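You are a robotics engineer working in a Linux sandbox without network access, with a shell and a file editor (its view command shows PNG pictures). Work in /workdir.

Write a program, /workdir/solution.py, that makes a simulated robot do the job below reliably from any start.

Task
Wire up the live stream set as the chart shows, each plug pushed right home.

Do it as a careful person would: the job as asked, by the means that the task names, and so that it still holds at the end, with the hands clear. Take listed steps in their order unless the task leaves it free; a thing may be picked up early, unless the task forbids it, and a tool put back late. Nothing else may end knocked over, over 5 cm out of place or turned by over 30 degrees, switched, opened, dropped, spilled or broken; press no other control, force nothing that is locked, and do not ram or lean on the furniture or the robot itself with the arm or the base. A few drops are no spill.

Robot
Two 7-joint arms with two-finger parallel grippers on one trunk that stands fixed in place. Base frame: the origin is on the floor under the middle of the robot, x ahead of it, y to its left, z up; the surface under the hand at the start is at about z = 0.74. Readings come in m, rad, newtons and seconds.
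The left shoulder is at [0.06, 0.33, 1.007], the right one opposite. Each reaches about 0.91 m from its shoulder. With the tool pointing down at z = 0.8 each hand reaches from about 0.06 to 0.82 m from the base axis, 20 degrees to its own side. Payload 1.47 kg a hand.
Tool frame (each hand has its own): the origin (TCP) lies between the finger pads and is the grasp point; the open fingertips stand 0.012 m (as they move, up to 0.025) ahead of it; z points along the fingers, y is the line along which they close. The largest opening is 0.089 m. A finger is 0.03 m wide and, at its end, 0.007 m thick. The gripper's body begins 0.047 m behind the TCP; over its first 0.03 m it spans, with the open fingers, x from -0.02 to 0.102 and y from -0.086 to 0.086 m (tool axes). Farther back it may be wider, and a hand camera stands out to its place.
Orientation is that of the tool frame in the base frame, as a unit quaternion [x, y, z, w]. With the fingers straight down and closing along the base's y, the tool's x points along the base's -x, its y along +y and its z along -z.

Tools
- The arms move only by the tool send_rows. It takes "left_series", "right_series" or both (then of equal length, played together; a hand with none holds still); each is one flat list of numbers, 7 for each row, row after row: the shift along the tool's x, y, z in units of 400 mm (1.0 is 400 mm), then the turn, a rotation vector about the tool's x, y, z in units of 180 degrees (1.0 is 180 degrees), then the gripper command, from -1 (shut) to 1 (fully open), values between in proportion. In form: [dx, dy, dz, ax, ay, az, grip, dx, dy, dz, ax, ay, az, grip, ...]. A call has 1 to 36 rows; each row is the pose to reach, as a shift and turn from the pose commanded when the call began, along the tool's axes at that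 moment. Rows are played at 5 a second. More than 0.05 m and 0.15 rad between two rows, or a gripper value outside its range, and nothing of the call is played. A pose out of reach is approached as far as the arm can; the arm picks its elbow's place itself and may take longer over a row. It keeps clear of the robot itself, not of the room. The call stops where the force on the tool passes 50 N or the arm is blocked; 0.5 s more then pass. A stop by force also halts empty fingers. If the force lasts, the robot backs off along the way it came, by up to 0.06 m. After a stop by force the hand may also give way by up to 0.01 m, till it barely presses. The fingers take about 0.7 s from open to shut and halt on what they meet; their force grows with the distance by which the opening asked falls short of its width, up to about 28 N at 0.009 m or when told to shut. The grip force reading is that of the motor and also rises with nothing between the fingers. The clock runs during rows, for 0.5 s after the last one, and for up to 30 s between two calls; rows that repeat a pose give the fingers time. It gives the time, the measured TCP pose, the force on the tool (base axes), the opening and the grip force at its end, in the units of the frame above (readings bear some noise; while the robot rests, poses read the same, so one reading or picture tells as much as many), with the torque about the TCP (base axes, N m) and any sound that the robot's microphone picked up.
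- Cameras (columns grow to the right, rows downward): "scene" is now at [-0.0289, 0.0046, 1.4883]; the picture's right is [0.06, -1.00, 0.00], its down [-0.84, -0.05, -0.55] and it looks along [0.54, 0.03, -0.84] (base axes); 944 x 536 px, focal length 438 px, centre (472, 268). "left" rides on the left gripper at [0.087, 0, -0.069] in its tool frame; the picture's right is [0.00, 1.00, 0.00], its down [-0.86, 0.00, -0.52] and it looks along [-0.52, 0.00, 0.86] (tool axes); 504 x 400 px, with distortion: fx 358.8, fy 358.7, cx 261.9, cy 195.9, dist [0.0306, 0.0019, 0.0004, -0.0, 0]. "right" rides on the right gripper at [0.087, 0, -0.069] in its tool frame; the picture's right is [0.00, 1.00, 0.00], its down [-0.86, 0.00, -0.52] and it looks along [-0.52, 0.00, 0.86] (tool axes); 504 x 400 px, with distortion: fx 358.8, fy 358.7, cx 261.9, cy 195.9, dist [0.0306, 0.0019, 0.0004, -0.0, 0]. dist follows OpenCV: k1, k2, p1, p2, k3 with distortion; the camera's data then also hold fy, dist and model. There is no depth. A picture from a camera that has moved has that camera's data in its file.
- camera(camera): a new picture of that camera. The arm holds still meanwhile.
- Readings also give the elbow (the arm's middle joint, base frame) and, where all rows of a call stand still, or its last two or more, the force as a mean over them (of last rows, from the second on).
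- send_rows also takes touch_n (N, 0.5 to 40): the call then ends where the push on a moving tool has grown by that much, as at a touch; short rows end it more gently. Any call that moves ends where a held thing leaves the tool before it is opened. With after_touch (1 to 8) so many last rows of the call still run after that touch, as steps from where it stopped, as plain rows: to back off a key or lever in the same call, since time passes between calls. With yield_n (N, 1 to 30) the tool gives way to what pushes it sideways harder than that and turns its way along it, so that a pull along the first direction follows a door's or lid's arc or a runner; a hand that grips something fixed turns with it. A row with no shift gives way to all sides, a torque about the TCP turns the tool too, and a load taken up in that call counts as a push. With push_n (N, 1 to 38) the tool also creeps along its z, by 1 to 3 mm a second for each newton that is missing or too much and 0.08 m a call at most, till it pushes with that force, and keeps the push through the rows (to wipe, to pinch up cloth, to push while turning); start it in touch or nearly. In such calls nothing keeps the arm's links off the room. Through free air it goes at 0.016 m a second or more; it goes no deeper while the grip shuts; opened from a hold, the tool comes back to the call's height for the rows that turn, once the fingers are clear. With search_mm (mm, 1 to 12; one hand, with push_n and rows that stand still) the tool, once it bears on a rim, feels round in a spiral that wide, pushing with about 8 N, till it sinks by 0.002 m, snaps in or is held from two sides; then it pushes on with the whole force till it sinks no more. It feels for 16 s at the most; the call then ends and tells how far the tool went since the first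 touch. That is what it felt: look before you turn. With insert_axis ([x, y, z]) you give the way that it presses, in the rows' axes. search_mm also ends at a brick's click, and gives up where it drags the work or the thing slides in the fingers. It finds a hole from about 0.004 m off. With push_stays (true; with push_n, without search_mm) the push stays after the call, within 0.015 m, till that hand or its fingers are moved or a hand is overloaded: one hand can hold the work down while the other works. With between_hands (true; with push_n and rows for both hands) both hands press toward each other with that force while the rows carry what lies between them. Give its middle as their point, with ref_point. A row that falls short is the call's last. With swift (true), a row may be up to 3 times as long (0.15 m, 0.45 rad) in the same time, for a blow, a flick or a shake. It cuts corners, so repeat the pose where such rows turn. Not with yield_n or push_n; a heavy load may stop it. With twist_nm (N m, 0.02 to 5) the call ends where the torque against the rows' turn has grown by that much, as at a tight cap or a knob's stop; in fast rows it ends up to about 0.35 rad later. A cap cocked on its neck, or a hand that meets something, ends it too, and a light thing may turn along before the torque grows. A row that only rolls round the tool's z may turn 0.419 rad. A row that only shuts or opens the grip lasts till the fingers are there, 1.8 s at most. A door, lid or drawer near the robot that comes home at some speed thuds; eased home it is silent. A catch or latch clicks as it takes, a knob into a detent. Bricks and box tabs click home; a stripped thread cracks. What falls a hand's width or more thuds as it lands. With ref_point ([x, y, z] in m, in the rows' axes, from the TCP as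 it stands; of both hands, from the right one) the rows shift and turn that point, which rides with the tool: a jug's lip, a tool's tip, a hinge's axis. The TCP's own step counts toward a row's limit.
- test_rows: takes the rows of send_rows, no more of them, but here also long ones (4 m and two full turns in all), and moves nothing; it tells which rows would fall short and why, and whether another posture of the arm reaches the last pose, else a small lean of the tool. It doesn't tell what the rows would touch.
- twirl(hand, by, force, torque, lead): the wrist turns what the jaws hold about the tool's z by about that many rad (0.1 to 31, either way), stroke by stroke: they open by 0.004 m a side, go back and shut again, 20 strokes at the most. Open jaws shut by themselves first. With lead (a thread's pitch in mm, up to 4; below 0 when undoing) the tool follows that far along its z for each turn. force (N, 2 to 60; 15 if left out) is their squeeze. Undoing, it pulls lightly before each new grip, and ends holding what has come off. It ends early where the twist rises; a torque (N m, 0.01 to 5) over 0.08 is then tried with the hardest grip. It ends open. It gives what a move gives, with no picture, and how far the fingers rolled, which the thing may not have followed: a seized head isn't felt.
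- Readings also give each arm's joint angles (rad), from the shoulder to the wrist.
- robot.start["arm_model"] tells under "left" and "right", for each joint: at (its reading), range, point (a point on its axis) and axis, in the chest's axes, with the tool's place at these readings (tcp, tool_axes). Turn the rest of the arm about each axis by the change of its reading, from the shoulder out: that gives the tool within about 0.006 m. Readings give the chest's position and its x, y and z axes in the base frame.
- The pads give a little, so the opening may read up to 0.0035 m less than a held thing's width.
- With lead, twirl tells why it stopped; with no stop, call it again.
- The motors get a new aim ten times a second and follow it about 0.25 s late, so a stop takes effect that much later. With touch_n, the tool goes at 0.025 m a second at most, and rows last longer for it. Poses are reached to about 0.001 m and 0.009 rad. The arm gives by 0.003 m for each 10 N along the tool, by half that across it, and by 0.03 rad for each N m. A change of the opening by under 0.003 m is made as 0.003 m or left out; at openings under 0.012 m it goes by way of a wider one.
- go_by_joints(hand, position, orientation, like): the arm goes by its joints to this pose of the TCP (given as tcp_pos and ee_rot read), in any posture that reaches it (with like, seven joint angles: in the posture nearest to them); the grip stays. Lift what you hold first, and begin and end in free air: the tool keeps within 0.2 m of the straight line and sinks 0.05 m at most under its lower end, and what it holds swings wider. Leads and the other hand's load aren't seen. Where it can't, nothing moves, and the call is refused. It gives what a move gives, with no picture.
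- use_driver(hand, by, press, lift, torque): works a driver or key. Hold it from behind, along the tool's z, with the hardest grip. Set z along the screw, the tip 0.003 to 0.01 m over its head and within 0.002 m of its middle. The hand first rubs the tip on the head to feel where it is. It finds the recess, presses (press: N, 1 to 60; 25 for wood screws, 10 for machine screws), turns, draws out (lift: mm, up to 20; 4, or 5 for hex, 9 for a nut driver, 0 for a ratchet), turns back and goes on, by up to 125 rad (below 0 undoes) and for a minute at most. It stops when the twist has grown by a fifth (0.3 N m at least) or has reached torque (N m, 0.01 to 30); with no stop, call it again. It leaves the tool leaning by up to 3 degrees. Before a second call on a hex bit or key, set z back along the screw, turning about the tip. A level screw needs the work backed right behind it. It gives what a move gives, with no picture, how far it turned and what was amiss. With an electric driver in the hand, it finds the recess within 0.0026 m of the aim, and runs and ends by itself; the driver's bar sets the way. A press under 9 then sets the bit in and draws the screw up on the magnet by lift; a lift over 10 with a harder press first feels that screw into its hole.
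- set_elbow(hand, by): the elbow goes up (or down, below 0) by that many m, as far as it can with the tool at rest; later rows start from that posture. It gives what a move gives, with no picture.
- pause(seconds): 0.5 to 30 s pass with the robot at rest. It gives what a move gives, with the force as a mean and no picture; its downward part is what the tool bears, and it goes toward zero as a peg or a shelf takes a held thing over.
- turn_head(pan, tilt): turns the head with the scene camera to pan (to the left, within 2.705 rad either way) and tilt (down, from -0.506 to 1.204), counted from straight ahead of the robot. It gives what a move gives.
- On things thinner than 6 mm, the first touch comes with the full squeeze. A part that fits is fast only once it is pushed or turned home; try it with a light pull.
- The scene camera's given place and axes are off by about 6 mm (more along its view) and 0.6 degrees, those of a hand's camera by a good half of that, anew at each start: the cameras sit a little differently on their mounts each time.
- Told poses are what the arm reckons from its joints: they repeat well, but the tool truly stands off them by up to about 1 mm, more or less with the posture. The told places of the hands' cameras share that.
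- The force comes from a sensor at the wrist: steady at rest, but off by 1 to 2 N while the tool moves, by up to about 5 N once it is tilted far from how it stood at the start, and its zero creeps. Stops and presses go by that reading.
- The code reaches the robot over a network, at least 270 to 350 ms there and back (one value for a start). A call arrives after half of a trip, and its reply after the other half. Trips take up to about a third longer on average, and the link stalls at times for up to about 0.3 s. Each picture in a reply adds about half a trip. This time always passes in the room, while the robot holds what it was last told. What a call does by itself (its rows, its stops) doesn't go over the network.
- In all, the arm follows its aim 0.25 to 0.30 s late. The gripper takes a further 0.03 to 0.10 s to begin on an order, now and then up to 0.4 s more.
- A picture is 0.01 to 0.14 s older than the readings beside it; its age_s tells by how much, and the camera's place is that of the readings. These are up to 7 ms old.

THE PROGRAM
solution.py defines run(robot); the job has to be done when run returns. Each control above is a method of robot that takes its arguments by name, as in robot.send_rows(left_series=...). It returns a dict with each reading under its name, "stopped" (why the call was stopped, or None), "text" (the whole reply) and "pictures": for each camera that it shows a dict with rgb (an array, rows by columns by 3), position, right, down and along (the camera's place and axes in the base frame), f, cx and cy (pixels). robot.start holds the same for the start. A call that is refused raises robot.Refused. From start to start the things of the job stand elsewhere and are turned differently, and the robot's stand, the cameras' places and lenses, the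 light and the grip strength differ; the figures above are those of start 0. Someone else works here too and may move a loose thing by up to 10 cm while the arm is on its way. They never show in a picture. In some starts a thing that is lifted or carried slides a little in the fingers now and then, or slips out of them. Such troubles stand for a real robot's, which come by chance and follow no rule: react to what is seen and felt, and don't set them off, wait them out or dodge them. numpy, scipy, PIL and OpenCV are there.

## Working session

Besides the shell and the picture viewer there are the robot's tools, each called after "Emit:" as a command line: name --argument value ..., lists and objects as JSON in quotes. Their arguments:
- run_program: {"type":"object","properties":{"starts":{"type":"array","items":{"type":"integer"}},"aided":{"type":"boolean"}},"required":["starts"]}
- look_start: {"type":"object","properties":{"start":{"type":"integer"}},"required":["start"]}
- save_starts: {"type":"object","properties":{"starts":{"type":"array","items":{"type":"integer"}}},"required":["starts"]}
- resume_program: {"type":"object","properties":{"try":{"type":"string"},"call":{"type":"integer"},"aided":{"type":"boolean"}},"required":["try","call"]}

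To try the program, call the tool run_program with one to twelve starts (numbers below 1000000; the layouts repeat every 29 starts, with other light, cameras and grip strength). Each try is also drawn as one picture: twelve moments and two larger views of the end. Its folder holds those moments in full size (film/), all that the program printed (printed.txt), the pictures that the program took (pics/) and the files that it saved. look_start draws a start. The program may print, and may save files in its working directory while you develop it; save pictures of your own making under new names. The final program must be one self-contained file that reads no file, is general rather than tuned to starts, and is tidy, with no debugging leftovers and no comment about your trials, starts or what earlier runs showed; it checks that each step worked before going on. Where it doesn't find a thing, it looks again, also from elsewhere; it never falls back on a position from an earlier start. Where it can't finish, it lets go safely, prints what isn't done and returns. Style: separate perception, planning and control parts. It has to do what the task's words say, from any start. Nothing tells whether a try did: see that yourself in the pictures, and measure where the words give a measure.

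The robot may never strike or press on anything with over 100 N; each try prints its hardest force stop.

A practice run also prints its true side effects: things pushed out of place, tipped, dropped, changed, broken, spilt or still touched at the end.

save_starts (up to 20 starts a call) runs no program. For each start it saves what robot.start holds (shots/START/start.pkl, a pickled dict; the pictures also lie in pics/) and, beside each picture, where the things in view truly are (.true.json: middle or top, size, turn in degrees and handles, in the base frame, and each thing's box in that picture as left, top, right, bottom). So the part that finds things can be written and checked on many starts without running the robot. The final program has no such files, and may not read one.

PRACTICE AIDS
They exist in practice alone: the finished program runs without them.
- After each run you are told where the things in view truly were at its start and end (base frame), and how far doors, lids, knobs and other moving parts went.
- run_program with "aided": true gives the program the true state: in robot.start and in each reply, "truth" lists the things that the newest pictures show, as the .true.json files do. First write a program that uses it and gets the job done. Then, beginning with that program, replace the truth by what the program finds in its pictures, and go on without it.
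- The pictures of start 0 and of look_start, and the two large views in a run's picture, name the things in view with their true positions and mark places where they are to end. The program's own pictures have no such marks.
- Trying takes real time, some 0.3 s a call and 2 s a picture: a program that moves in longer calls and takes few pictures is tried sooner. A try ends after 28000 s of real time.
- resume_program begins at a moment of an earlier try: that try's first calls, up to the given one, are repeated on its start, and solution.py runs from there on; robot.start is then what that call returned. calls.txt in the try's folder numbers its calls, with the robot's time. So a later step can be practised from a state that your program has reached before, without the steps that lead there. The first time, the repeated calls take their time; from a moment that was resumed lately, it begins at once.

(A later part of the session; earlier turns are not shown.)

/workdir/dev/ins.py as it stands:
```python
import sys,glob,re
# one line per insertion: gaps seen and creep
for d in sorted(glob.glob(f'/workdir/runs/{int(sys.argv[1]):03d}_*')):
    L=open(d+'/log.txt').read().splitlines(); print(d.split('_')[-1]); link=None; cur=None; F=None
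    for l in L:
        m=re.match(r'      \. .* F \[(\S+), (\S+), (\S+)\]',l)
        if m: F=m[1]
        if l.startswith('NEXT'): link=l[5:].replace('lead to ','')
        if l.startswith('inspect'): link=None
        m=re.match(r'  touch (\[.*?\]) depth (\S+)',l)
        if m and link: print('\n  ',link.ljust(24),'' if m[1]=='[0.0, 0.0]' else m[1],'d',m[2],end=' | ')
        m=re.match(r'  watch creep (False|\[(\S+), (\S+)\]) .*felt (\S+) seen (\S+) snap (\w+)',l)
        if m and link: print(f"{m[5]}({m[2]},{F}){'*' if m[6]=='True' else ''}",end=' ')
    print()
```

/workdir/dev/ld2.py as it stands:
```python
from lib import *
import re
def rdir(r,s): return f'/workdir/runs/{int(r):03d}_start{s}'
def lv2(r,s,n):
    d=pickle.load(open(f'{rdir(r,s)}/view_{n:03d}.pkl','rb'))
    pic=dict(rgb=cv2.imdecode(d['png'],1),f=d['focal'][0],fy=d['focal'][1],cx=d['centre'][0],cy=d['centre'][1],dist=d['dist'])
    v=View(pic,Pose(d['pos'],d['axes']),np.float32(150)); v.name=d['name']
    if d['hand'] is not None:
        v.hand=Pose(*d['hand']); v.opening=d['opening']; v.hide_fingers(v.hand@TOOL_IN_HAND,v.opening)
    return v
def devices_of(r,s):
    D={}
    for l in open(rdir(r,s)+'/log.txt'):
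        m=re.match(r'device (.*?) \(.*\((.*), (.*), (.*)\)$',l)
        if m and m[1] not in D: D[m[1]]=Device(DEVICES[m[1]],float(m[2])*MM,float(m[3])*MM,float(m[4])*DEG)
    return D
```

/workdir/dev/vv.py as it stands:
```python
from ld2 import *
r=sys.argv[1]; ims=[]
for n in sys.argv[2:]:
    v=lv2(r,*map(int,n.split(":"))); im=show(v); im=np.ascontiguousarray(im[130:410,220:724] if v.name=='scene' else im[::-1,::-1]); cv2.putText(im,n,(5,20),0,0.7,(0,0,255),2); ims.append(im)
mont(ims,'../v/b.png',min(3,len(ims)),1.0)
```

View /workdir/runs/026_start128/film.png

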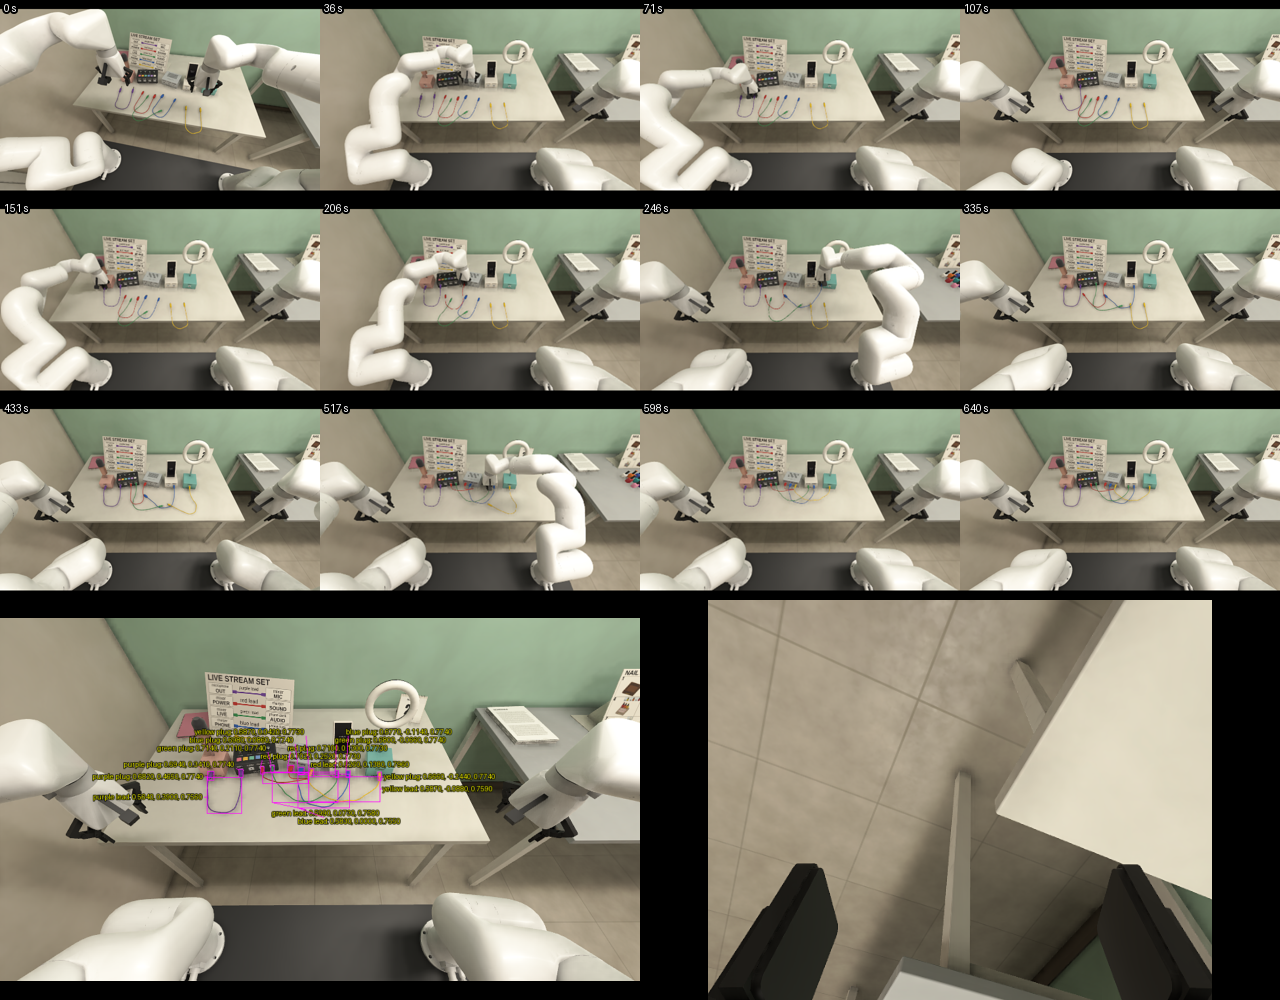

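```bash
cd /workdir; python3 dev/ins.py 26 | cut -c1-420 | sed -n '/start127/,/start128/p'; grep -n 'NEXT\|^inspect\|^device' runs/026_start127/log.txt | cut -c1-150 | head -50
```

```text
start127

   purple mixer MIC          d 22.1 | 2.0(0.8,-5.8) -0.4(0.6,-12.9)* 
   purple microphone OUT     d 13.6 | 11.4(None,-8.5) 10.3(None,-11.6) 11.0(None,-11.8) 10.5(None,-9.9) 10.7(None,-10.6) 11.4(None,-10.6) 11.5(None,-10.7) 
   blue charger PHONE        d 3.3 | 2.8(0.1,-6.9) 0.8(-0.0,-10.7) -1.0(-0.1,-9.5)* 
   blue phone dock POWER     d 2.4 | 0.4(-0.1,-11.1) 1.8(0.2,-8.2) -0.1(0.8,-8.5) -0.6(1.4,-8.0) -2.1(1.2,-14.2)* 
   yellow charger LAMP       d 3.1 | 3.3(-0.0,-10.0) -0.3(0.8,-9.2)* 
   yellow ring light POWER   d 4.5 | -0.3(0.4,-6.4)* 
   red charger SOUND         d 0.7 | 
   red charger SOUND        [0.0, 1.5] d 2.8 | 3.9(0.6,-5.8) 2.1(0.7,-11.8) 0.0(1.2,-5.5) -1.7(1.2,-14.4)* 
   red mixer POWER           d 1.4 | 2.7(0.1,-8.2) 1.6(0.6,-6.9) -0.5(0.4,-10.2)* 
   green mixer LIVE          d 7.8 | 1.4(None,-7.7) -1.5(None,-9.4)* 
   green phone dock AUDIO    d 10.0 | -1.1(1.0,-8.5)* 
start128
14:device microphone (626.0, 467.3, 10.0) (616.3, 465.5, 9.1)
17:device mixer (623.7, 278.9, 10.0) (612.4, 280.0, 8.6)
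20:device charger (620.0, 82.5, 0.0) (608.7, 84.4, 2.8)
25:device phone dock (690.1, -78.9, 0.0) (677.6, -75.2, 3.7)
28:device ring light (587.7, -252.3, -10.0) (576.9, -247.5, -9.7)
52:NEXT purple lead to mixer MIC
115:NEXT purple lead to microphone OUT
188:inspect purple lead to microphone OUT (628.1, 466.8, 10.4) (627.5, 466.6, 10.4)
248:inspect purple lead to microphone OUT (633.7, 467.6, 10.7) (648.3, 468.7, 11.6)
303:inspect purple lead to microphone OUT (656.3, 469.3, 12.0) (671.0, 471.0, 12.1)
353:inspect purple lead to microphone OUT (671.0, 471.0, 12.1) (689.8, 470.2, 12.5)
392:device microphone (695.5, 470.9, 12.9) (693.5, 470.7, 12.8)
409:NEXT blue lead to charger PHONE
474:NEXT blue lead to phone dock POWER
545:NEXT yellow lead to charger LAMP
600:NEXT yellow lead to ring light POWER
647:NEXT red lead to charger SOUND
715:NEXT red lead to mixer POWER
769:NEXT green lead to mixer LIVE
800:NEXT green lead to mixer LIVE
849:NEXT green lead to phone dock AUDIO
878:device charger (610.4, 85.5, 3.2) (607.2, 58.3, 15.1)
893:NEXT green lead to phone dock AUDIO
937:inspect purple lead to microphone OUT (693.5, 470.7, 12.8) (694.5, 470.5, 12.8)
941:inspect purple lead to mixer MIC (613.0, 278.6, 7.7) (612.8, 280.3, 8.7)
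945:inspect red lead to mixer POWER (612.8, 280.3, 8.7) (612.7, 280.1, 8.5)
949:inspect green lead to mixer LIVE (612.7, 280.1, 8.5) (612.4, 280.0, 8.7)
953:inspect red lead to charger SOUND (607.2, 58.3, 15.1) (608.3, 58.2, 15.3)
957:inspect blue lead to charger PHONE (608.3, 58.2, 15.3) (608.0, 58.1, 15.3)
961:inspect yellow lead to charger LAMP (608.0, 58.1, 15.3) (608.4, 57.6, 15.3)
966:inspect green lead to phone dock AUDIO (680.3, -74.6, 4.2) (680.3, -74.4, 3.8)
970:inspect blue lead to phone dock POWER (680.3, -74.4, 3.8) (679.5, -74.7, 4.0)
974:inspect yellow lead to ring light POWER (579.2, -242.9, -12.4) (579.1, -243.1, -12.0)
```

View /workdir/runs/026_start127/film.png

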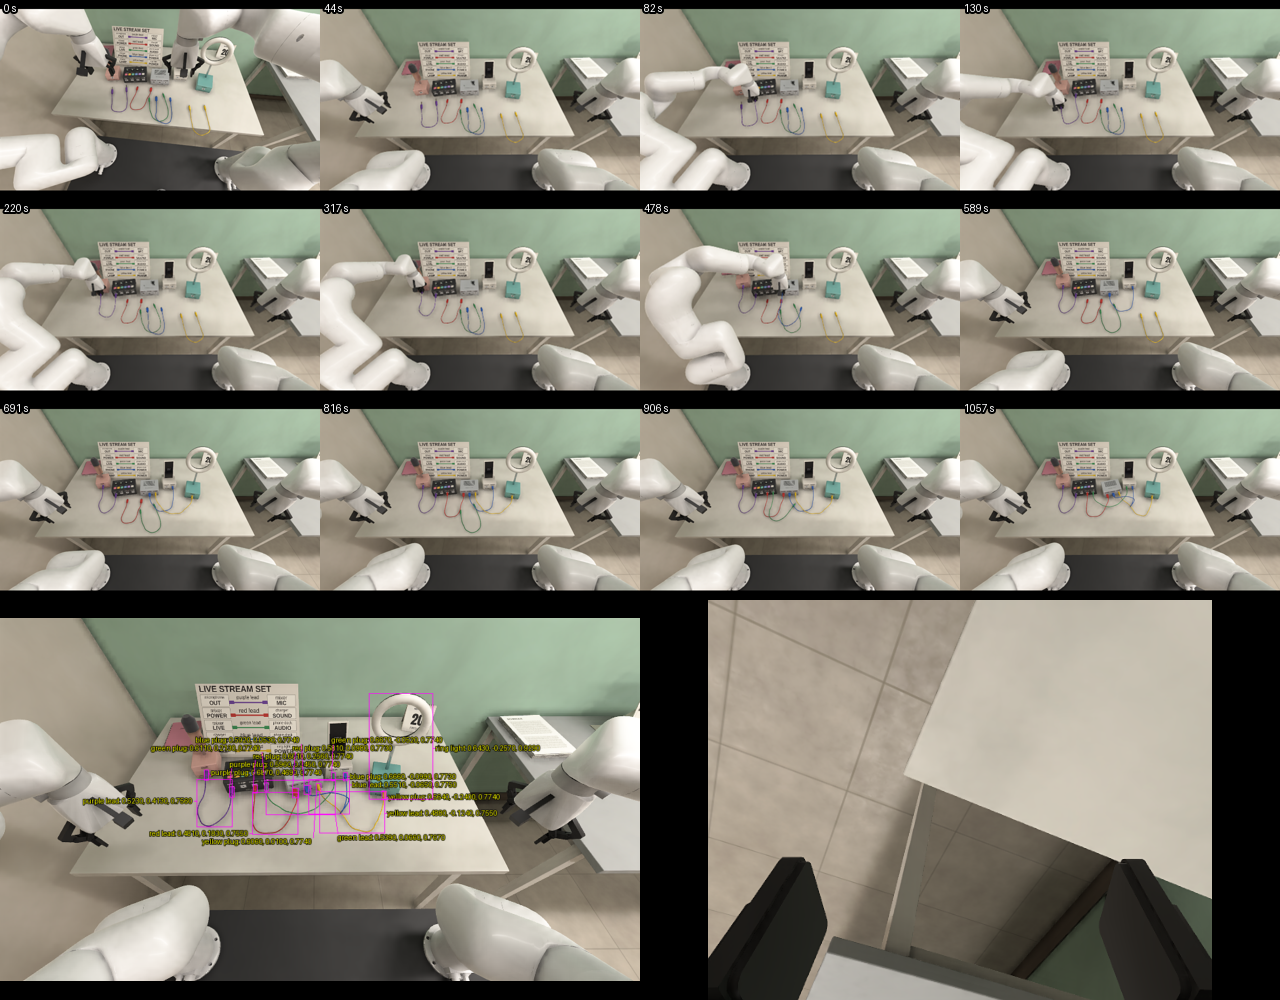

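```bash
cd /workdir; sed -n 122,395p runs/026_start127/log.txt | grep -v 'test \|changed\|      view' | sed 's/J \[[^]]*\]//' | cut -c1-170
```

```text
  measure jack 0.7 [0.1, 0.0, -0.2] [0.0, 1.3, -0.1]
  examined ('jack', [500.6, 438.5, 747.5], 15.9, 'rough off', [3.4, 1.5, -0.0])
  grasp purple lead to microphone OUT left firm cost 1.0 open 25.0 angles [15.9, 0.0, -0.0] hold [20.0, 0.0, -19.0] place None
      . l 126.5 [498.1, 437.2, 791.6] [15.7, -0.1, 0.1] err [-0.3, -0.6, 0.1] 0.2 F [-0.1, 0.1, -0.0] w 24.8  
      . l 128.7 [498.3, 437.8, 766.0] [15.7, -0.1, 0.1] err [0.1, -0.1, -0.5] 0.2 F [-0.2, -0.0, 0.0] w 24.8  
      . l 130.4 [498.2, 438.1, 766.0] [15.7, -0.1, -0.4] err [0.1, 0.2, -0.5] 0.4 F [0.0, 0.0, 0.0] w 14.8  
  width 14.8 z -0.5
  held 0.53 [0.2, -0.1, -0.0] [-0.0, -0.0, -0.1]
      . l 133.4 [538.6, 504.4, 846.5] [9.4, -0.2, -0.0] err [-0.3, 0.7, -0.5] 0.3 F [-0.1, 0.1, -0.2] w 14.8  
  sight (616.3, 465.5, 9.1) (616.0, 465.6, 9.8)
  held 0.54 [0.1, 0.3, -0.0] [0.0, 0.7, 0.6]
      . l 136.7 [561.0, 455.9, 792.5] [9.6, 0.4, -0.1] err [0.4, -0.3, -0.0] 0.4 F [-0.2, 0.0, -0.4] w 14.8  
  held 0.52 [-0.3, -0.1, -0.0] [-0.0, 1.0, -0.0]
  touch [0.0, 0.0] depth 13.6 at [-16.4, -0.4, 0.2]
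      . l 145.2 [585.7, 460.1, 792.4] [9.9, 0.1, -0.1] err [-4.5, 1.0, 0.2] 0.2 F [-8.5, 0.3, 3.1] w 14.8  
  creep 0.26 0.17
  gap fit 0.49 [-11.4, -0.8, -0.1] [0.0, -0.8, -0.1]
  watch creep False (617.3, 465.7, 9.3) felt 11.9 seen 11.4 snap False
  DOWN
      . l 151.5 [587.8, 460.7, 791.7] [10.0, 0.6, 0.0] err [-5.3, 1.2, 1.2] 0.6 F [-11.6, 1.3, 6.3] w 14.8  
  creep 0.29 0.17
  gap fit 0.42 [-10.3, -1.4, -0.1] [-0.1, -1.2, -0.6]
  watch creep False (617.6, 466.2, 9.1) felt 10.3 seen 10.3 snap False
      . l 157.7 [589.3, 460.8, 791.3] [10.0, 0.6, -0.1] err [-5.4, 0.1, 1.4] 0.6 F [-11.8, 0.2, 6.5] w 14.8  
  creep 0.24 0.17
  gap fit 0.43 [-11.0, 0.3, -0.1] [0.1, 0.0, 1.5]
  watch creep False (619.3, 466.2, 9.4) felt 10.4 seen 11.0 snap False
      . l 164.2 [591.6, 461.1, 791.0] [10.0, 0.6, -0.1] err [-4.9, 0.1, 1.7] 0.6 F [-9.9, 0.1, 4.3] w 14.8  
  creep 0.19 0.17
  gap fit 0.46 [-10.5, -0.9, -0.1] [-0.2, -1.0, -0.7]
  watch creep False (620.8, 466.3, 9.8) felt 9.6 seen 10.5 snap False
      . l 166.1 [591.6, 461.1, 791.1] [9.9, 0.7, 0.1] err [-0.0, -0.0, 0.1] 0.2 F [2.7, -1.2, -1.2] w 14.8  
      swung right [476.1, 1.1, 900.0] [-0.8, 1.1, 0.0] [ 0.351  0.286  0.351  1.895 -0.117  0.981 -1.604]
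      . r 173.9 [299.9, -501.3, 979.0] [-65.1, 0.2, 0.0] err [1.1, -0.6, -1.0] 0.2 F [0.1, 0.0, -0.1] w 88.8  
      . l 179.6 [593.3, 460.8, 790.5] [10.4, 1.1, -0.2] err [-6.1, 0.9, 2.4] 0.7 F [-10.6, 0.5, 8.0] w 14.8  
  creep 0.26 0.17
  gap fit 0.48 [-10.7, -1.1, -0.1] [-0.0, -1.4, -0.9]
  watch creep False (622.0, 465.9, 10.1) felt 10.2 seen 10.7 snap False
      . l 185.9 [596.6, 460.8, 790.3] [10.4, 1.2, -0.1] err [-5.2, 0.0, 2.3] 0.7 F [-10.6, -0.4, 7.2] w 14.8  
  creep 0.31 0.17
  gap fit 0.45 [-11.4, 0.1, -0.0] [0.1, 0.1, 0.7]
  watch creep False (624.9, 466.3, 10.3) felt 9.9 seen 11.4 snap False
      . l 192.2 [599.9, 461.3, 789.5] [10.3, 1.0, -0.1] err [-5.5, 0.5, 1.9] 0.6 F [-10.7, 0.7, 7.3] w 14.8  
  creep 0.25 0.17
  gap fit 0.46 [-11.5, 0.2, -0.1] [0.0, 0.5, 0.8]
  watch creep False (628.1, 466.8, 10.4) felt 9.7 seen 11.5 snap False
      . l 194.1 [599.8, 461.4, 789.5] [10.3, 1.0, -0.1] err [-0.1, 0.1, -0.0] 0.0 F [5.8, -0.7, -1.3] w 14.8  
      . l 196.6 [599.8, 461.4, 789.7] [10.3, 1.3, -0.1] err [-0.1, 0.1, 0.2] 0.2 F [-0.2, 0.0, -0.2] w 26.5  
      . l 198.0 [597.7, 461.2, 847.0] [10.3, 0.9, -0.1] err [-2.2, 0.3, -0.0] 0.1 F [-0.1, 0.2, -0.5] w 26.5  
      . l 200.1 [599.0, 462.1, 847.6] [10.3, 0.3, 0.3] err [0.6, 0.6, 0.6] 0.4 F [0.1, -0.0, -0.4] w 88.8  
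inspect purple lead to microphone OUT (628.1, 466.8, 10.4) (627.5, 466.6, 10.4)
  gap fit 0.74 [-11.2, -0.4, 0.0] [0.0, 1.4, -0.1]
      . l 203.5 [597.0, 460.1, 818.9] [10.3, -0.1, -0.4] err [-0.0, -0.9, -0.1] 0.4 F [0.1, -0.0, -0.4] w 26.7  
      . l 205.8 [596.7, 462.1, 793.3] [10.8, -0.1, 0.2] err [0.1, 1.1, -0.7] 0.5 F [-0.1, -0.1, -0.3] w 26.7  
      . l 207.4 [596.7, 461.2, 793.7] [10.6, -0.1, 0.1] err [-0.1, 0.2, -0.3] 0.2 F [-0.7, -2.4, 0.0] w 14.8  
  width 14.8 z -0.3
      . l 213.6 [601.3, 461.7, 793.5] [10.8, 0.5, 0.3] err [-3.8, 2.1, -0.6] 0.7 F [-11.1, 0.1, 2.7] w 14.8  
  creep 0.67 0.28
  gap fit 0.5 [-10.0, -1.6, -0.1] [-0.3, -0.9, -0.1]
  watch creep [3.0, 1.6] (630.5, 468.2, 10.4) felt 10.1 seen 10.0 snap False
  DOWN
      . l 219.9 [603.6, 461.6, 792.8] [10.9, 0.5, 0.0] err [-3.3, 1.6, 0.4] 0.7 F [-9.6, -0.1, 5.9] w 14.8  
  creep 0.45 0.28
  gap fit 0.57 [-10.4, -0.7, -0.1] [-0.3, -1.5, -0.5]
  watch creep False (633.7, 467.6, 10.7) felt 10.8 seen 10.4 snap False
      . l 221.7 [603.7, 461.6, 792.9] [10.9, 0.6, -0.1] err [0.1, -0.0, 0.1] 0.2 F [-0.0, -2.6, -0.1] w 14.8  
      swung right [477.5, -1.6, 900.3] [0.6, -1.6, 0.3] [ 0.302  0.291  0.4    1.895 -0.134  0.983 -1.59 ]
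      . r 231.0 [302.6, -498.8, 978.8] [-64.5, 0.3, 0.2] err [0.0, 2.9, -1.2] 0.6 F [0.4, -0.2, 0.2] w 88.8  
      . l 236.7 [607.2, 461.5, 792.6] [11.6, 0.8, 0.1] err [-2.9, 1.7, 2.4] 0.8 F [-10.8, -0.1, 7.1] w 14.8  
  creep 0.37 0.28
  gap fit 0.5 [-7.3, -1.3, -0.1] [-0.0, -0.8, -0.1]
  watch creep False None felt 7.1 seen 7.3 snap False
      . l 243.0 [610.4, 462.0, 792.1] [11.5, 0.9, 0.1] err [-3.7, 1.9, 2.3] 0.7 F [-12.6, -0.4, 7.8] w 14.8  
  creep 0.32 0.28
  gap fit 0.48 [-5.1, -0.9, -0.1] [0.1, 0.3, 0.9]
  watch creep False None felt 3.9 seen 5.1 snap False
      . l 249.2 [613.4, 462.4, 791.6] [11.5, 0.8, 0.2] err [-3.0, 2.2, 1.9] 0.7 F [-11.3, -0.3, 6.9] w 14.8  
  creep 0.28 0.28
  gap fit 0.5 [-2.2, -1.3, -0.0] [-0.1, -0.8, 0.8]
  watch creep False None felt 0.8 seen 2.2 snap False
      . l 255.6 [616.2, 462.5, 791.0] [11.5, 0.9, 0.3] err [-3.2, 2.1, 1.8] 0.8 F [-10.1, 0.4, 6.3] w 14.8  
  creep 0.16 0.28
  gap fit 0.47 [0.1, -1.6, -0.1] [0.0, -0.3, 1.1]
  watch creep False None felt -1.9 seen -0.1 snap False
      . l 261.8 [618.4, 462.9, 791.1] [11.5, 0.7, 0.2] err [-2.1, 1.8, 2.5] 0.6 F [-8.6, -0.7, 7.3] w 14.8  
  creep 0.09 0.28
  gap fit 0.42 [1.3, -1.7, -0.1] [0.0, 1.5, 1.0]
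  watch creep False None felt -4.2 seen -1.3 snap False
      . l 268.0 [620.5, 463.1, 790.7] [11.5, 0.7, 0.1] err [-1.8, 2.4, 2.5] 0.6 F [-10.3, 0.4, 8.4] w 14.8  
  creep 0.13 0.28
  gap fit 0.46 [2.9, -1.6, -0.1] [0.0, 1.5, 1.2]
  watch creep False None felt -6.3 seen -2.9 snap False
      . l 270.2 [620.5, 463.1, 790.8] [11.6, 0.8, 0.2] err [-0.0, 0.0, 0.1] 0.2 F [-0.1, -2.2, 0.1] w 14.8  
      . l 271.9 [620.2, 464.1, 790.8] [11.5, 0.2, 0.0] err [-0.1, 1.0, 0.1] 0.5 F [-0.2, 0.0, -0.5] w 26.5  
      . l 273.4 [619.8, 463.9, 847.0] [11.6, 0.2, 0.0] err [-0.5, 0.9, -0.0] 0.5 F [-0.1, -0.1, -0.4] w 26.5  
      . l 275.4 [604.6, 461.8, 847.2] [10.9, 0.3, 0.3] err [0.4, -0.3, 0.2] 0.5 F [-0.2, -0.2, -0.5] w 88.8  
inspect purple lead to microphone OUT (633.7, 467.6, 10.7) (648.3, 468.7, 11.6)
  gap fit 0.41 [-6.5, 0.0, -0.0] [0.0, -1.4, 0.4]
      . l 278.7 [622.7, 463.5, 818.9] [11.4, -0.1, 0.1] err [0.4, 0.0, -0.1] 0.3 F [-0.2, 0.1, -0.3] w 26.7  
      . l 281.0 [622.3, 462.9, 793.9] [11.4, -0.1, 0.1] err [-0.1, -0.5, -0.1] 0.3 F [-0.2, 0.0, -0.4] w 26.7  
      . l 282.9 [622.4, 463.2, 794.2] [11.9, -0.1, -0.4] err [0.0, -0.2, 0.2] 0.5 F [-0.1, 0.6, -0.3] w 14.8  
  width 14.8 z 0.2
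      . l 289.1 [626.4, 463.4, 794.2] [11.7, 0.7, -0.2] err [-4.6, -1.1, 0.2] 0.7 F [-11.3, 0.2, 4.4] w 14.8  
  creep 0.57 0.34
  gap fit 0.42 [-9.4, -1.5, -0.1] [0.1, 1.2, -0.6]
  watch creep [2.7, 0.6] (650.9, 469.3, 11.6) felt 5.5 seen 9.4 snap False
  DOWN
      . l 295.3 [628.8, 463.5, 793.6] [11.9, 0.8, -0.6] err [-4.0, -1.5, 0.9] 1.0 F [-9.9, -0.1, 5.0] w 14.8  
  creep 0.54 0.34
  gap fit 0.37 [-9.5, 0.9, -0.1] [0.1, 1.5, -0.7]
  watch creep [5.5, -2.1] (653.8, 466.6, 11.6) felt 5.4 seen 9.5 snap False
      . l 297.2 [628.8, 463.4, 793.7] [12.2, 1.0, -0.5] err [-0.0, -0.1, 0.1] 0.4 F [-0.2, 0.2, 0.2] w 14.8  
      swung right [476.9, 1.5, 899.5] [0.0, 1.5, -0.5] [ 0.326  0.295  0.382  1.888 -0.138  0.986 -1.587]
      . r 304.8 [300.5, -501.7, 977.5] [-64.9, 0.4, 0.2] err [1.8, -0.3, -2.5] 0.4 F [0.3, -0.0, 0.0] w 88.8  
      . l 310.5 [632.1, 463.4, 793.2] [12.4, 1.5, -0.8] err [-3.3, -0.7, 2.1] 0.9 F [-9.0, 0.4, 5.7] w 14.8  
  creep 0.43 0.34
  gap fit 0.51 [-11.3, -0.6, -0.1] [0.1, 0.9, 0.4]
  watch creep False (656.3, 469.3, 12.0) felt 9.5 seen 11.3 snap False
      . l 316.8 [635.9, 464.2, 792.8] [12.3, 1.4, -1.0] err [-2.4, -0.9, 2.5] 0.8 F [-10.6, 0.2, 7.8] w 14.8  
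  creep 0.28 0.34
  gap fit 0.54 [-7.4, -1.2, -0.0] [-0.1, -0.6, 0.0]
  watch creep False None felt 5.6 seen 7.4 snap False
      . l 323.2 [640.5, 465.0, 792.3] [12.2, 1.6, -0.8] err [-4.0, -1.1, 2.2] 0.9 F [-12.7, 0.1, 6.7] w 14.8  
  creep 0.13 0.34
  gap fit 0.53 [-3.6, -1.6, -0.1] [-0.0, 0.5, -0.2]
  watch creep False None felt 1.0 seen 3.6 snap False
      . l 329.4 [645.9, 465.7, 791.9] [12.3, 1.6, -0.6] err [-3.7, -1.5, 2.3] 0.9 F [-12.0, -0.1, 6.6] w 14.8  
  creep 0.1 0.34
  gap fit 0.55 [1.7, -1.8, -0.1] [-0.1, 0.5, -0.2]
  watch creep False None felt -4.5 seen -1.7 snap False
      . l 335.6 [648.7, 466.4, 791.2] [12.3, 1.5, -0.8] err [-2.6, -1.2, 2.2] 0.8 F [-11.1, -0.1, 7.6] w 14.8  
  creep 0.12 0.34
  gap fit 0.58 [4.0, -1.6, -0.1] [-0.1, 0.3, 0.0]
  watch creep False None felt -7.4 seen -4.0 snap False
      . l 337.5 [648.7, 466.5, 791.4] [12.0, 1.7, -0.7] err [0.0, 0.1, 0.2] 0.3 F [0.3, 0.4, -0.5] w 14.8  
      . l 339.2 [648.6, 466.2, 791.2] [12.0, 1.7, -0.7] err [-0.1, -0.2, -0.0] 0.3 F [-0.3, 0.2, -0.7] w 26.5  
      . l 340.7 [648.5, 466.4, 847.0] [12.0, 1.7, -0.7] err [-0.2, 0.0, -0.0] 0.3 F [-0.0, 0.3, -0.4] w 26.5  
      . l 342.9 [628.0, 462.4, 847.5] [12.1, 0.0, -0.1] err [0.9, -0.8, 0.5] 0.1 F [-0.2, 0.2, -0.7] w 88.3  
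inspect purple lead to microphone OUT (656.3, 469.3, 12.0) (671.0, 471.0, 12.1)
  gap fit 0.43 [-7.1, -0.3, -0.1] [-0.0, -0.3, 0.2]
      . l 346.4 [643.6, 465.8, 818.7] [12.5, -0.2, -0.1] err [-0.8, 0.6, -0.3] 0.5 F [-0.2, 0.1, -0.5] w 26.5  
      . l 348.6 [644.4, 465.2, 793.7] [12.0, -0.1, -0.2] err [-0.1, -0.1, -0.3] 0.3 F [-0.2, 0.0, -0.5] w 26.5  
      . l 350.5 [644.3, 465.4, 793.9] [12.0, -0.1, -0.2] err [-0.2, 0.1, -0.1] 0.3 F [-0.2, 0.7, -0.3] w 14.8  
  width 14.8 z -0.1
      . l 356.7 [649.3, 465.0, 793.9] [12.1, 0.5, -0.1] err [-3.9, -1.7, -0.2] 0.5 F [-11.1, -1.0, 3.3] w 14.8  
  creep 0.47 0.33
  gap fit 0.53 [-5.7, -1.8, -0.1] [-0.1, -0.8, -0.3]
  watch creep False None felt 2.6 seen 5.7 snap False
      . l 363.0 [651.4, 464.7, 793.9] [12.1, 0.7, 0.3] err [-3.5, -1.5, -1.3] 0.7 F [-9.1, -0.5, 1.5] w 14.8  
  creep 0.41 0.33
  gap fit 0.54 [-3.8, -2.4, -0.0] [-0.0, -1.0, -0.9]
  watch creep False None felt 0.7 seen 3.8 snap False
      . l 369.2 [654.2, 464.9, 793.9] [12.1, 0.8, 0.2] err [-3.4, -1.3, -2.0] 0.8 F [-6.1, -0.6, -0.6] w 14.8  
  creep 0.35 0.33
  gap fit 0.28 [-1.5, 0.7, -0.1] [0.1, 3.6, 4.6]
  watch creep False None felt -2.0 seen 1.5 snap False
      . l 375.4 [657.8, 464.6, 794.0] [11.9, 0.7, 0.1] err [-3.6, -1.7, -1.9] 0.7 F [-8.2, -0.8, -0.1] w 14.8  
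  creep 0.26 0.33
  gap fit 0.13 [2.6, 0.2, 0.0] [0.0, 3.5, 0.8]
  watch creep False None felt -5.5 seen None snap False
  DOWN
      . l 381.7 [660.5, 464.9, 793.6] [12.1, 0.8, -0.0] err [-2.9, -1.2, 0.3] 0.8 F [-8.1, -0.6, 2.5] w 14.8  
  creep 0.2 0.33
  gap fit 0.13 [4.6, 0.3, -0.0] [0.0, 4.8, 1.9]
  watch creep False None felt -8.2 seen None snap False
      . l 383.5 [660.5, 465.0, 793.6] [11.9, 0.9, 0.1] err [0.0, 0.1, 0.0] 0.2 F [1.4, -0.4, -0.5] w 14.8  
      swung right [476.2, 1.5, 898.9] [-0.7, 1.5, -1.1] [ 0.328  0.297  0.379  1.888 -0.131  0.988 -1.593]
      . r 391.2 [300.6, -501.7, 978.5] [-65.0, 0.2, 0.3] err [1.8, -0.2, -1.5] 0.3 F [0.2, 0.0, -0.1] w 88.8  
      . l 396.8 [664.7, 464.6, 793.1] [12.4, 1.4, 0.0] err [-2.0, -0.7, 2.2] 0.7 F [-9.6, 0.8, 5.7] w 14.8  
  creep 0.3 0.33
  gap fit 0.14 [7.5, -1.5, -0.0] [0.0, 6.6, 1.4]
  watch creep False None felt -12.0 seen None snap False
      . l 398.7 [664.7, 464.7, 793.2] [12.4, 1.6, 0.1] err [0.0, 0.1, 0.1] 0.2 F [-0.4, 0.4, 0.1] w 14.8  
      . l 400.4 [664.7, 464.7, 793.2] [12.3, 1.6, 0.1] err [0.0, 0.1, 0.1] 0.3 F [-0.3, 0.2, -0.3] w 26.5  
      . l 401.9 [664.5, 464.7, 846.7] [12.4, 1.6, 0.1] err [-0.2, 0.1, -0.3] 0.2 F [0.1, 0.1, -0.9] w 26.5  
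      . l 403.9 [642.5, 464.5, 847.0] [11.9, -0.0, 0.2] err [0.8, -0.4, 0.0] 0.3 F [0.0, 0.1, -0.4] w 88.3  
inspect purple lead to microphone OUT (671.0, 471.0, 12.1) (689.8, 470.2, 12.5)
  gap fit 0.43 [-6.5, 0.0, -0.1] [0.1, -2.1, 0.1]
      . l 407.4 [663.9, 464.4, 819.4] [12.5, 0.2, -0.3] err [-0.1, -0.0, 0.4] 0.4 F [-0.2, 0.3, -0.4] w 26.5  
      . l 409.7 [663.5, 464.7, 793.2] [12.5, -0.4, 0.1] err [-0.4, 0.4, -0.8] 0.4 F [-0.1, 0.2, -0.2] w 26.5  
      . l 411.4 [663.6, 464.6, 793.5] [12.5, -0.5, 0.1] err [-0.3, 0.2, -0.5] 0.5 F [-0.2, 0.2, 0.0] w 14.8  
  width 14.8 z -0.5
      . l 417.5 [668.4, 464.8, 793.9] [12.5, 0.2, 0.1] err [-4.2, -0.6, -0.2] 0.3 F [-12.0, 0.8, 4.3] w 14.8  
  creep 0.5 0.32
  gap fit 0.52 [-10.0, -1.4, -0.0] [0.0, -0.3, -0.3]
  watch creep [4.2, 1.8] (694.0, 472.0, 12.5) felt 6.6 seen 10.0 snap False
  DOWN
      . l 423.8 [671.1, 465.7, 793.6] [12.7, -0.1, -0.1] err [-2.9, -0.8, 0.8] 0.3 F [-8.6, -0.2, 4.3] w 14.8  
  creep 0.47 0.32
  gap fit 0.49 [-8.6, -0.1, -0.1] [-0.0, 0.4, -0.4]
  watch creep False (695.1, 470.8, 12.9) felt 4.4 seen 8.6 snap False
      . l 430.0 [674.2, 466.2, 793.6] [12.7, 0.0, -0.1] err [-3.0, -0.6, 2.1] 0.2 F [-10.1, 0.2, 5.8] w 14.8  
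  creep 0.32 0.32
  gap fit 0.48 [-5.0, 0.0, -0.1] [0.0, -0.3, -0.6]
  watch creep False None felt 1.3 seen 5.0 snap False
      . l 436.2 [678.5, 467.1, 793.7] [12.6, 0.1, 0.0] err [-3.5, -0.7, 3.0] 0.1 F [-13.2, 0.4, 8.1] w 14.8  [('heard', 'snap')]
      . l 438.8 [679.0, 467.1, 793.5] [12.7, 0.1, 0.1] err [-3.0, -1.0, 2.9] 0.3 F [-11.3, 0.1, 7.7] w 14.8  
  creep 0.32 0.32
  gap fit 0.52 [-1.1, -0.9, -0.1] [0.0, 0.7, -1.0]
  watch creep False (695.5, 470.9, 12.9) felt -3.0 seen 1.1 snap True
      . l 440.6 [678.9, 467.2, 793.5] [12.7, -0.1, 0.2] err [-0.1, 0.1, -0.0] 0.3 F [1.1, -0.1, -0.1] w 14.8  
      . l 442.3 [678.9, 467.2, 793.5] [12.7, -0.1, 0.2] err [-0.1, 0.1, -0.0] 0.3 F [-0.1, 0.1, -0.4] w 26.5  
      . l 443.7 [678.3, 466.8, 846.6] [12.7, -0.1, 0.2] err [-0.7, -0.1, -0.4] 0.3 F [-0.2, 0.1, -0.3] w 26.5  
      . l 447.6 [300.0, 499.6, 979.2] [65.3, -0.2, 0.0] err [-0.4, -0.2, -0.8] 0.3 F [0.0, -0.1, -0.1] w 88.8  
      swung left [300.0, 499.6, 980.1] [0.0, 0.0, 0.9] [-0.051 -0.717 -0.463  2.553 -0.316  1.258 -2.316]
      . l 455.5 [585.5, 458.9, 854.3] [6.4, 0.1, -0.3] err [-0.6, 0.3, -2.7] 0.4 F [-0.1, 0.1, -0.2] w 88.8  
device microphone (695.5, 470.9, 12.9) (693.5, 470.7, 12.8)
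```

```bash
cd /workdir; sed -n 122,260p runs/026_start127/log.txt | grep  '      view' | tr -d '\n'; cd dev; python3 vv.py 26 127:21 127:22 127:23 127:29 127:31 127:33 127:35 127:38 127:39; grep -n '' ../runs/026_start127/calls.txt | sed -n 75,100p | cut -c1-150
```

```text
      view 20 left      view 21 left      view 22 left      view 23 left      view 24 left      view 25 left      view 26 left      view 27 left      view 28 left      view 29 left      view 30 left      view 31 left      view 32 left      view 33 left      view 34 left      view 35 left      view 36 left      view 37 left      view 38 left      view 39 left      view 40 left      view 41 left      view 42 left75:75 151.8 s camera
76:76 157.7 s send_rows
77:77 158.1 s camera
78:78 164.2 s send_rows
79:79 164.6 s camera
80:80 166.1 s send_rows
81:81 168.4 s go_by_joints
82:82 168.7 s test_rows
83:83 169.1 s test_rows
84:84 169.5 s test_rows
85:85 173.9 s send_rows
86:86 179.6 s send_rows
87:87 179.9 s camera
88:88 185.9 s send_rows
89:89 186.2 s camera
90:90 192.2 s send_rows
91:91 192.5 s camera
92:92 194.1 s send_rows
93:93 196.6 s send_rows
94:94 198.0 s send_rows
95:95 200.1 s send_rows
96:96 200.4 s camera
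97:97 201.0 s test_rows
98:98 203.5 s send_rows
99:99 205.8 s send_rows
100:100 207.4 s send_rows
```

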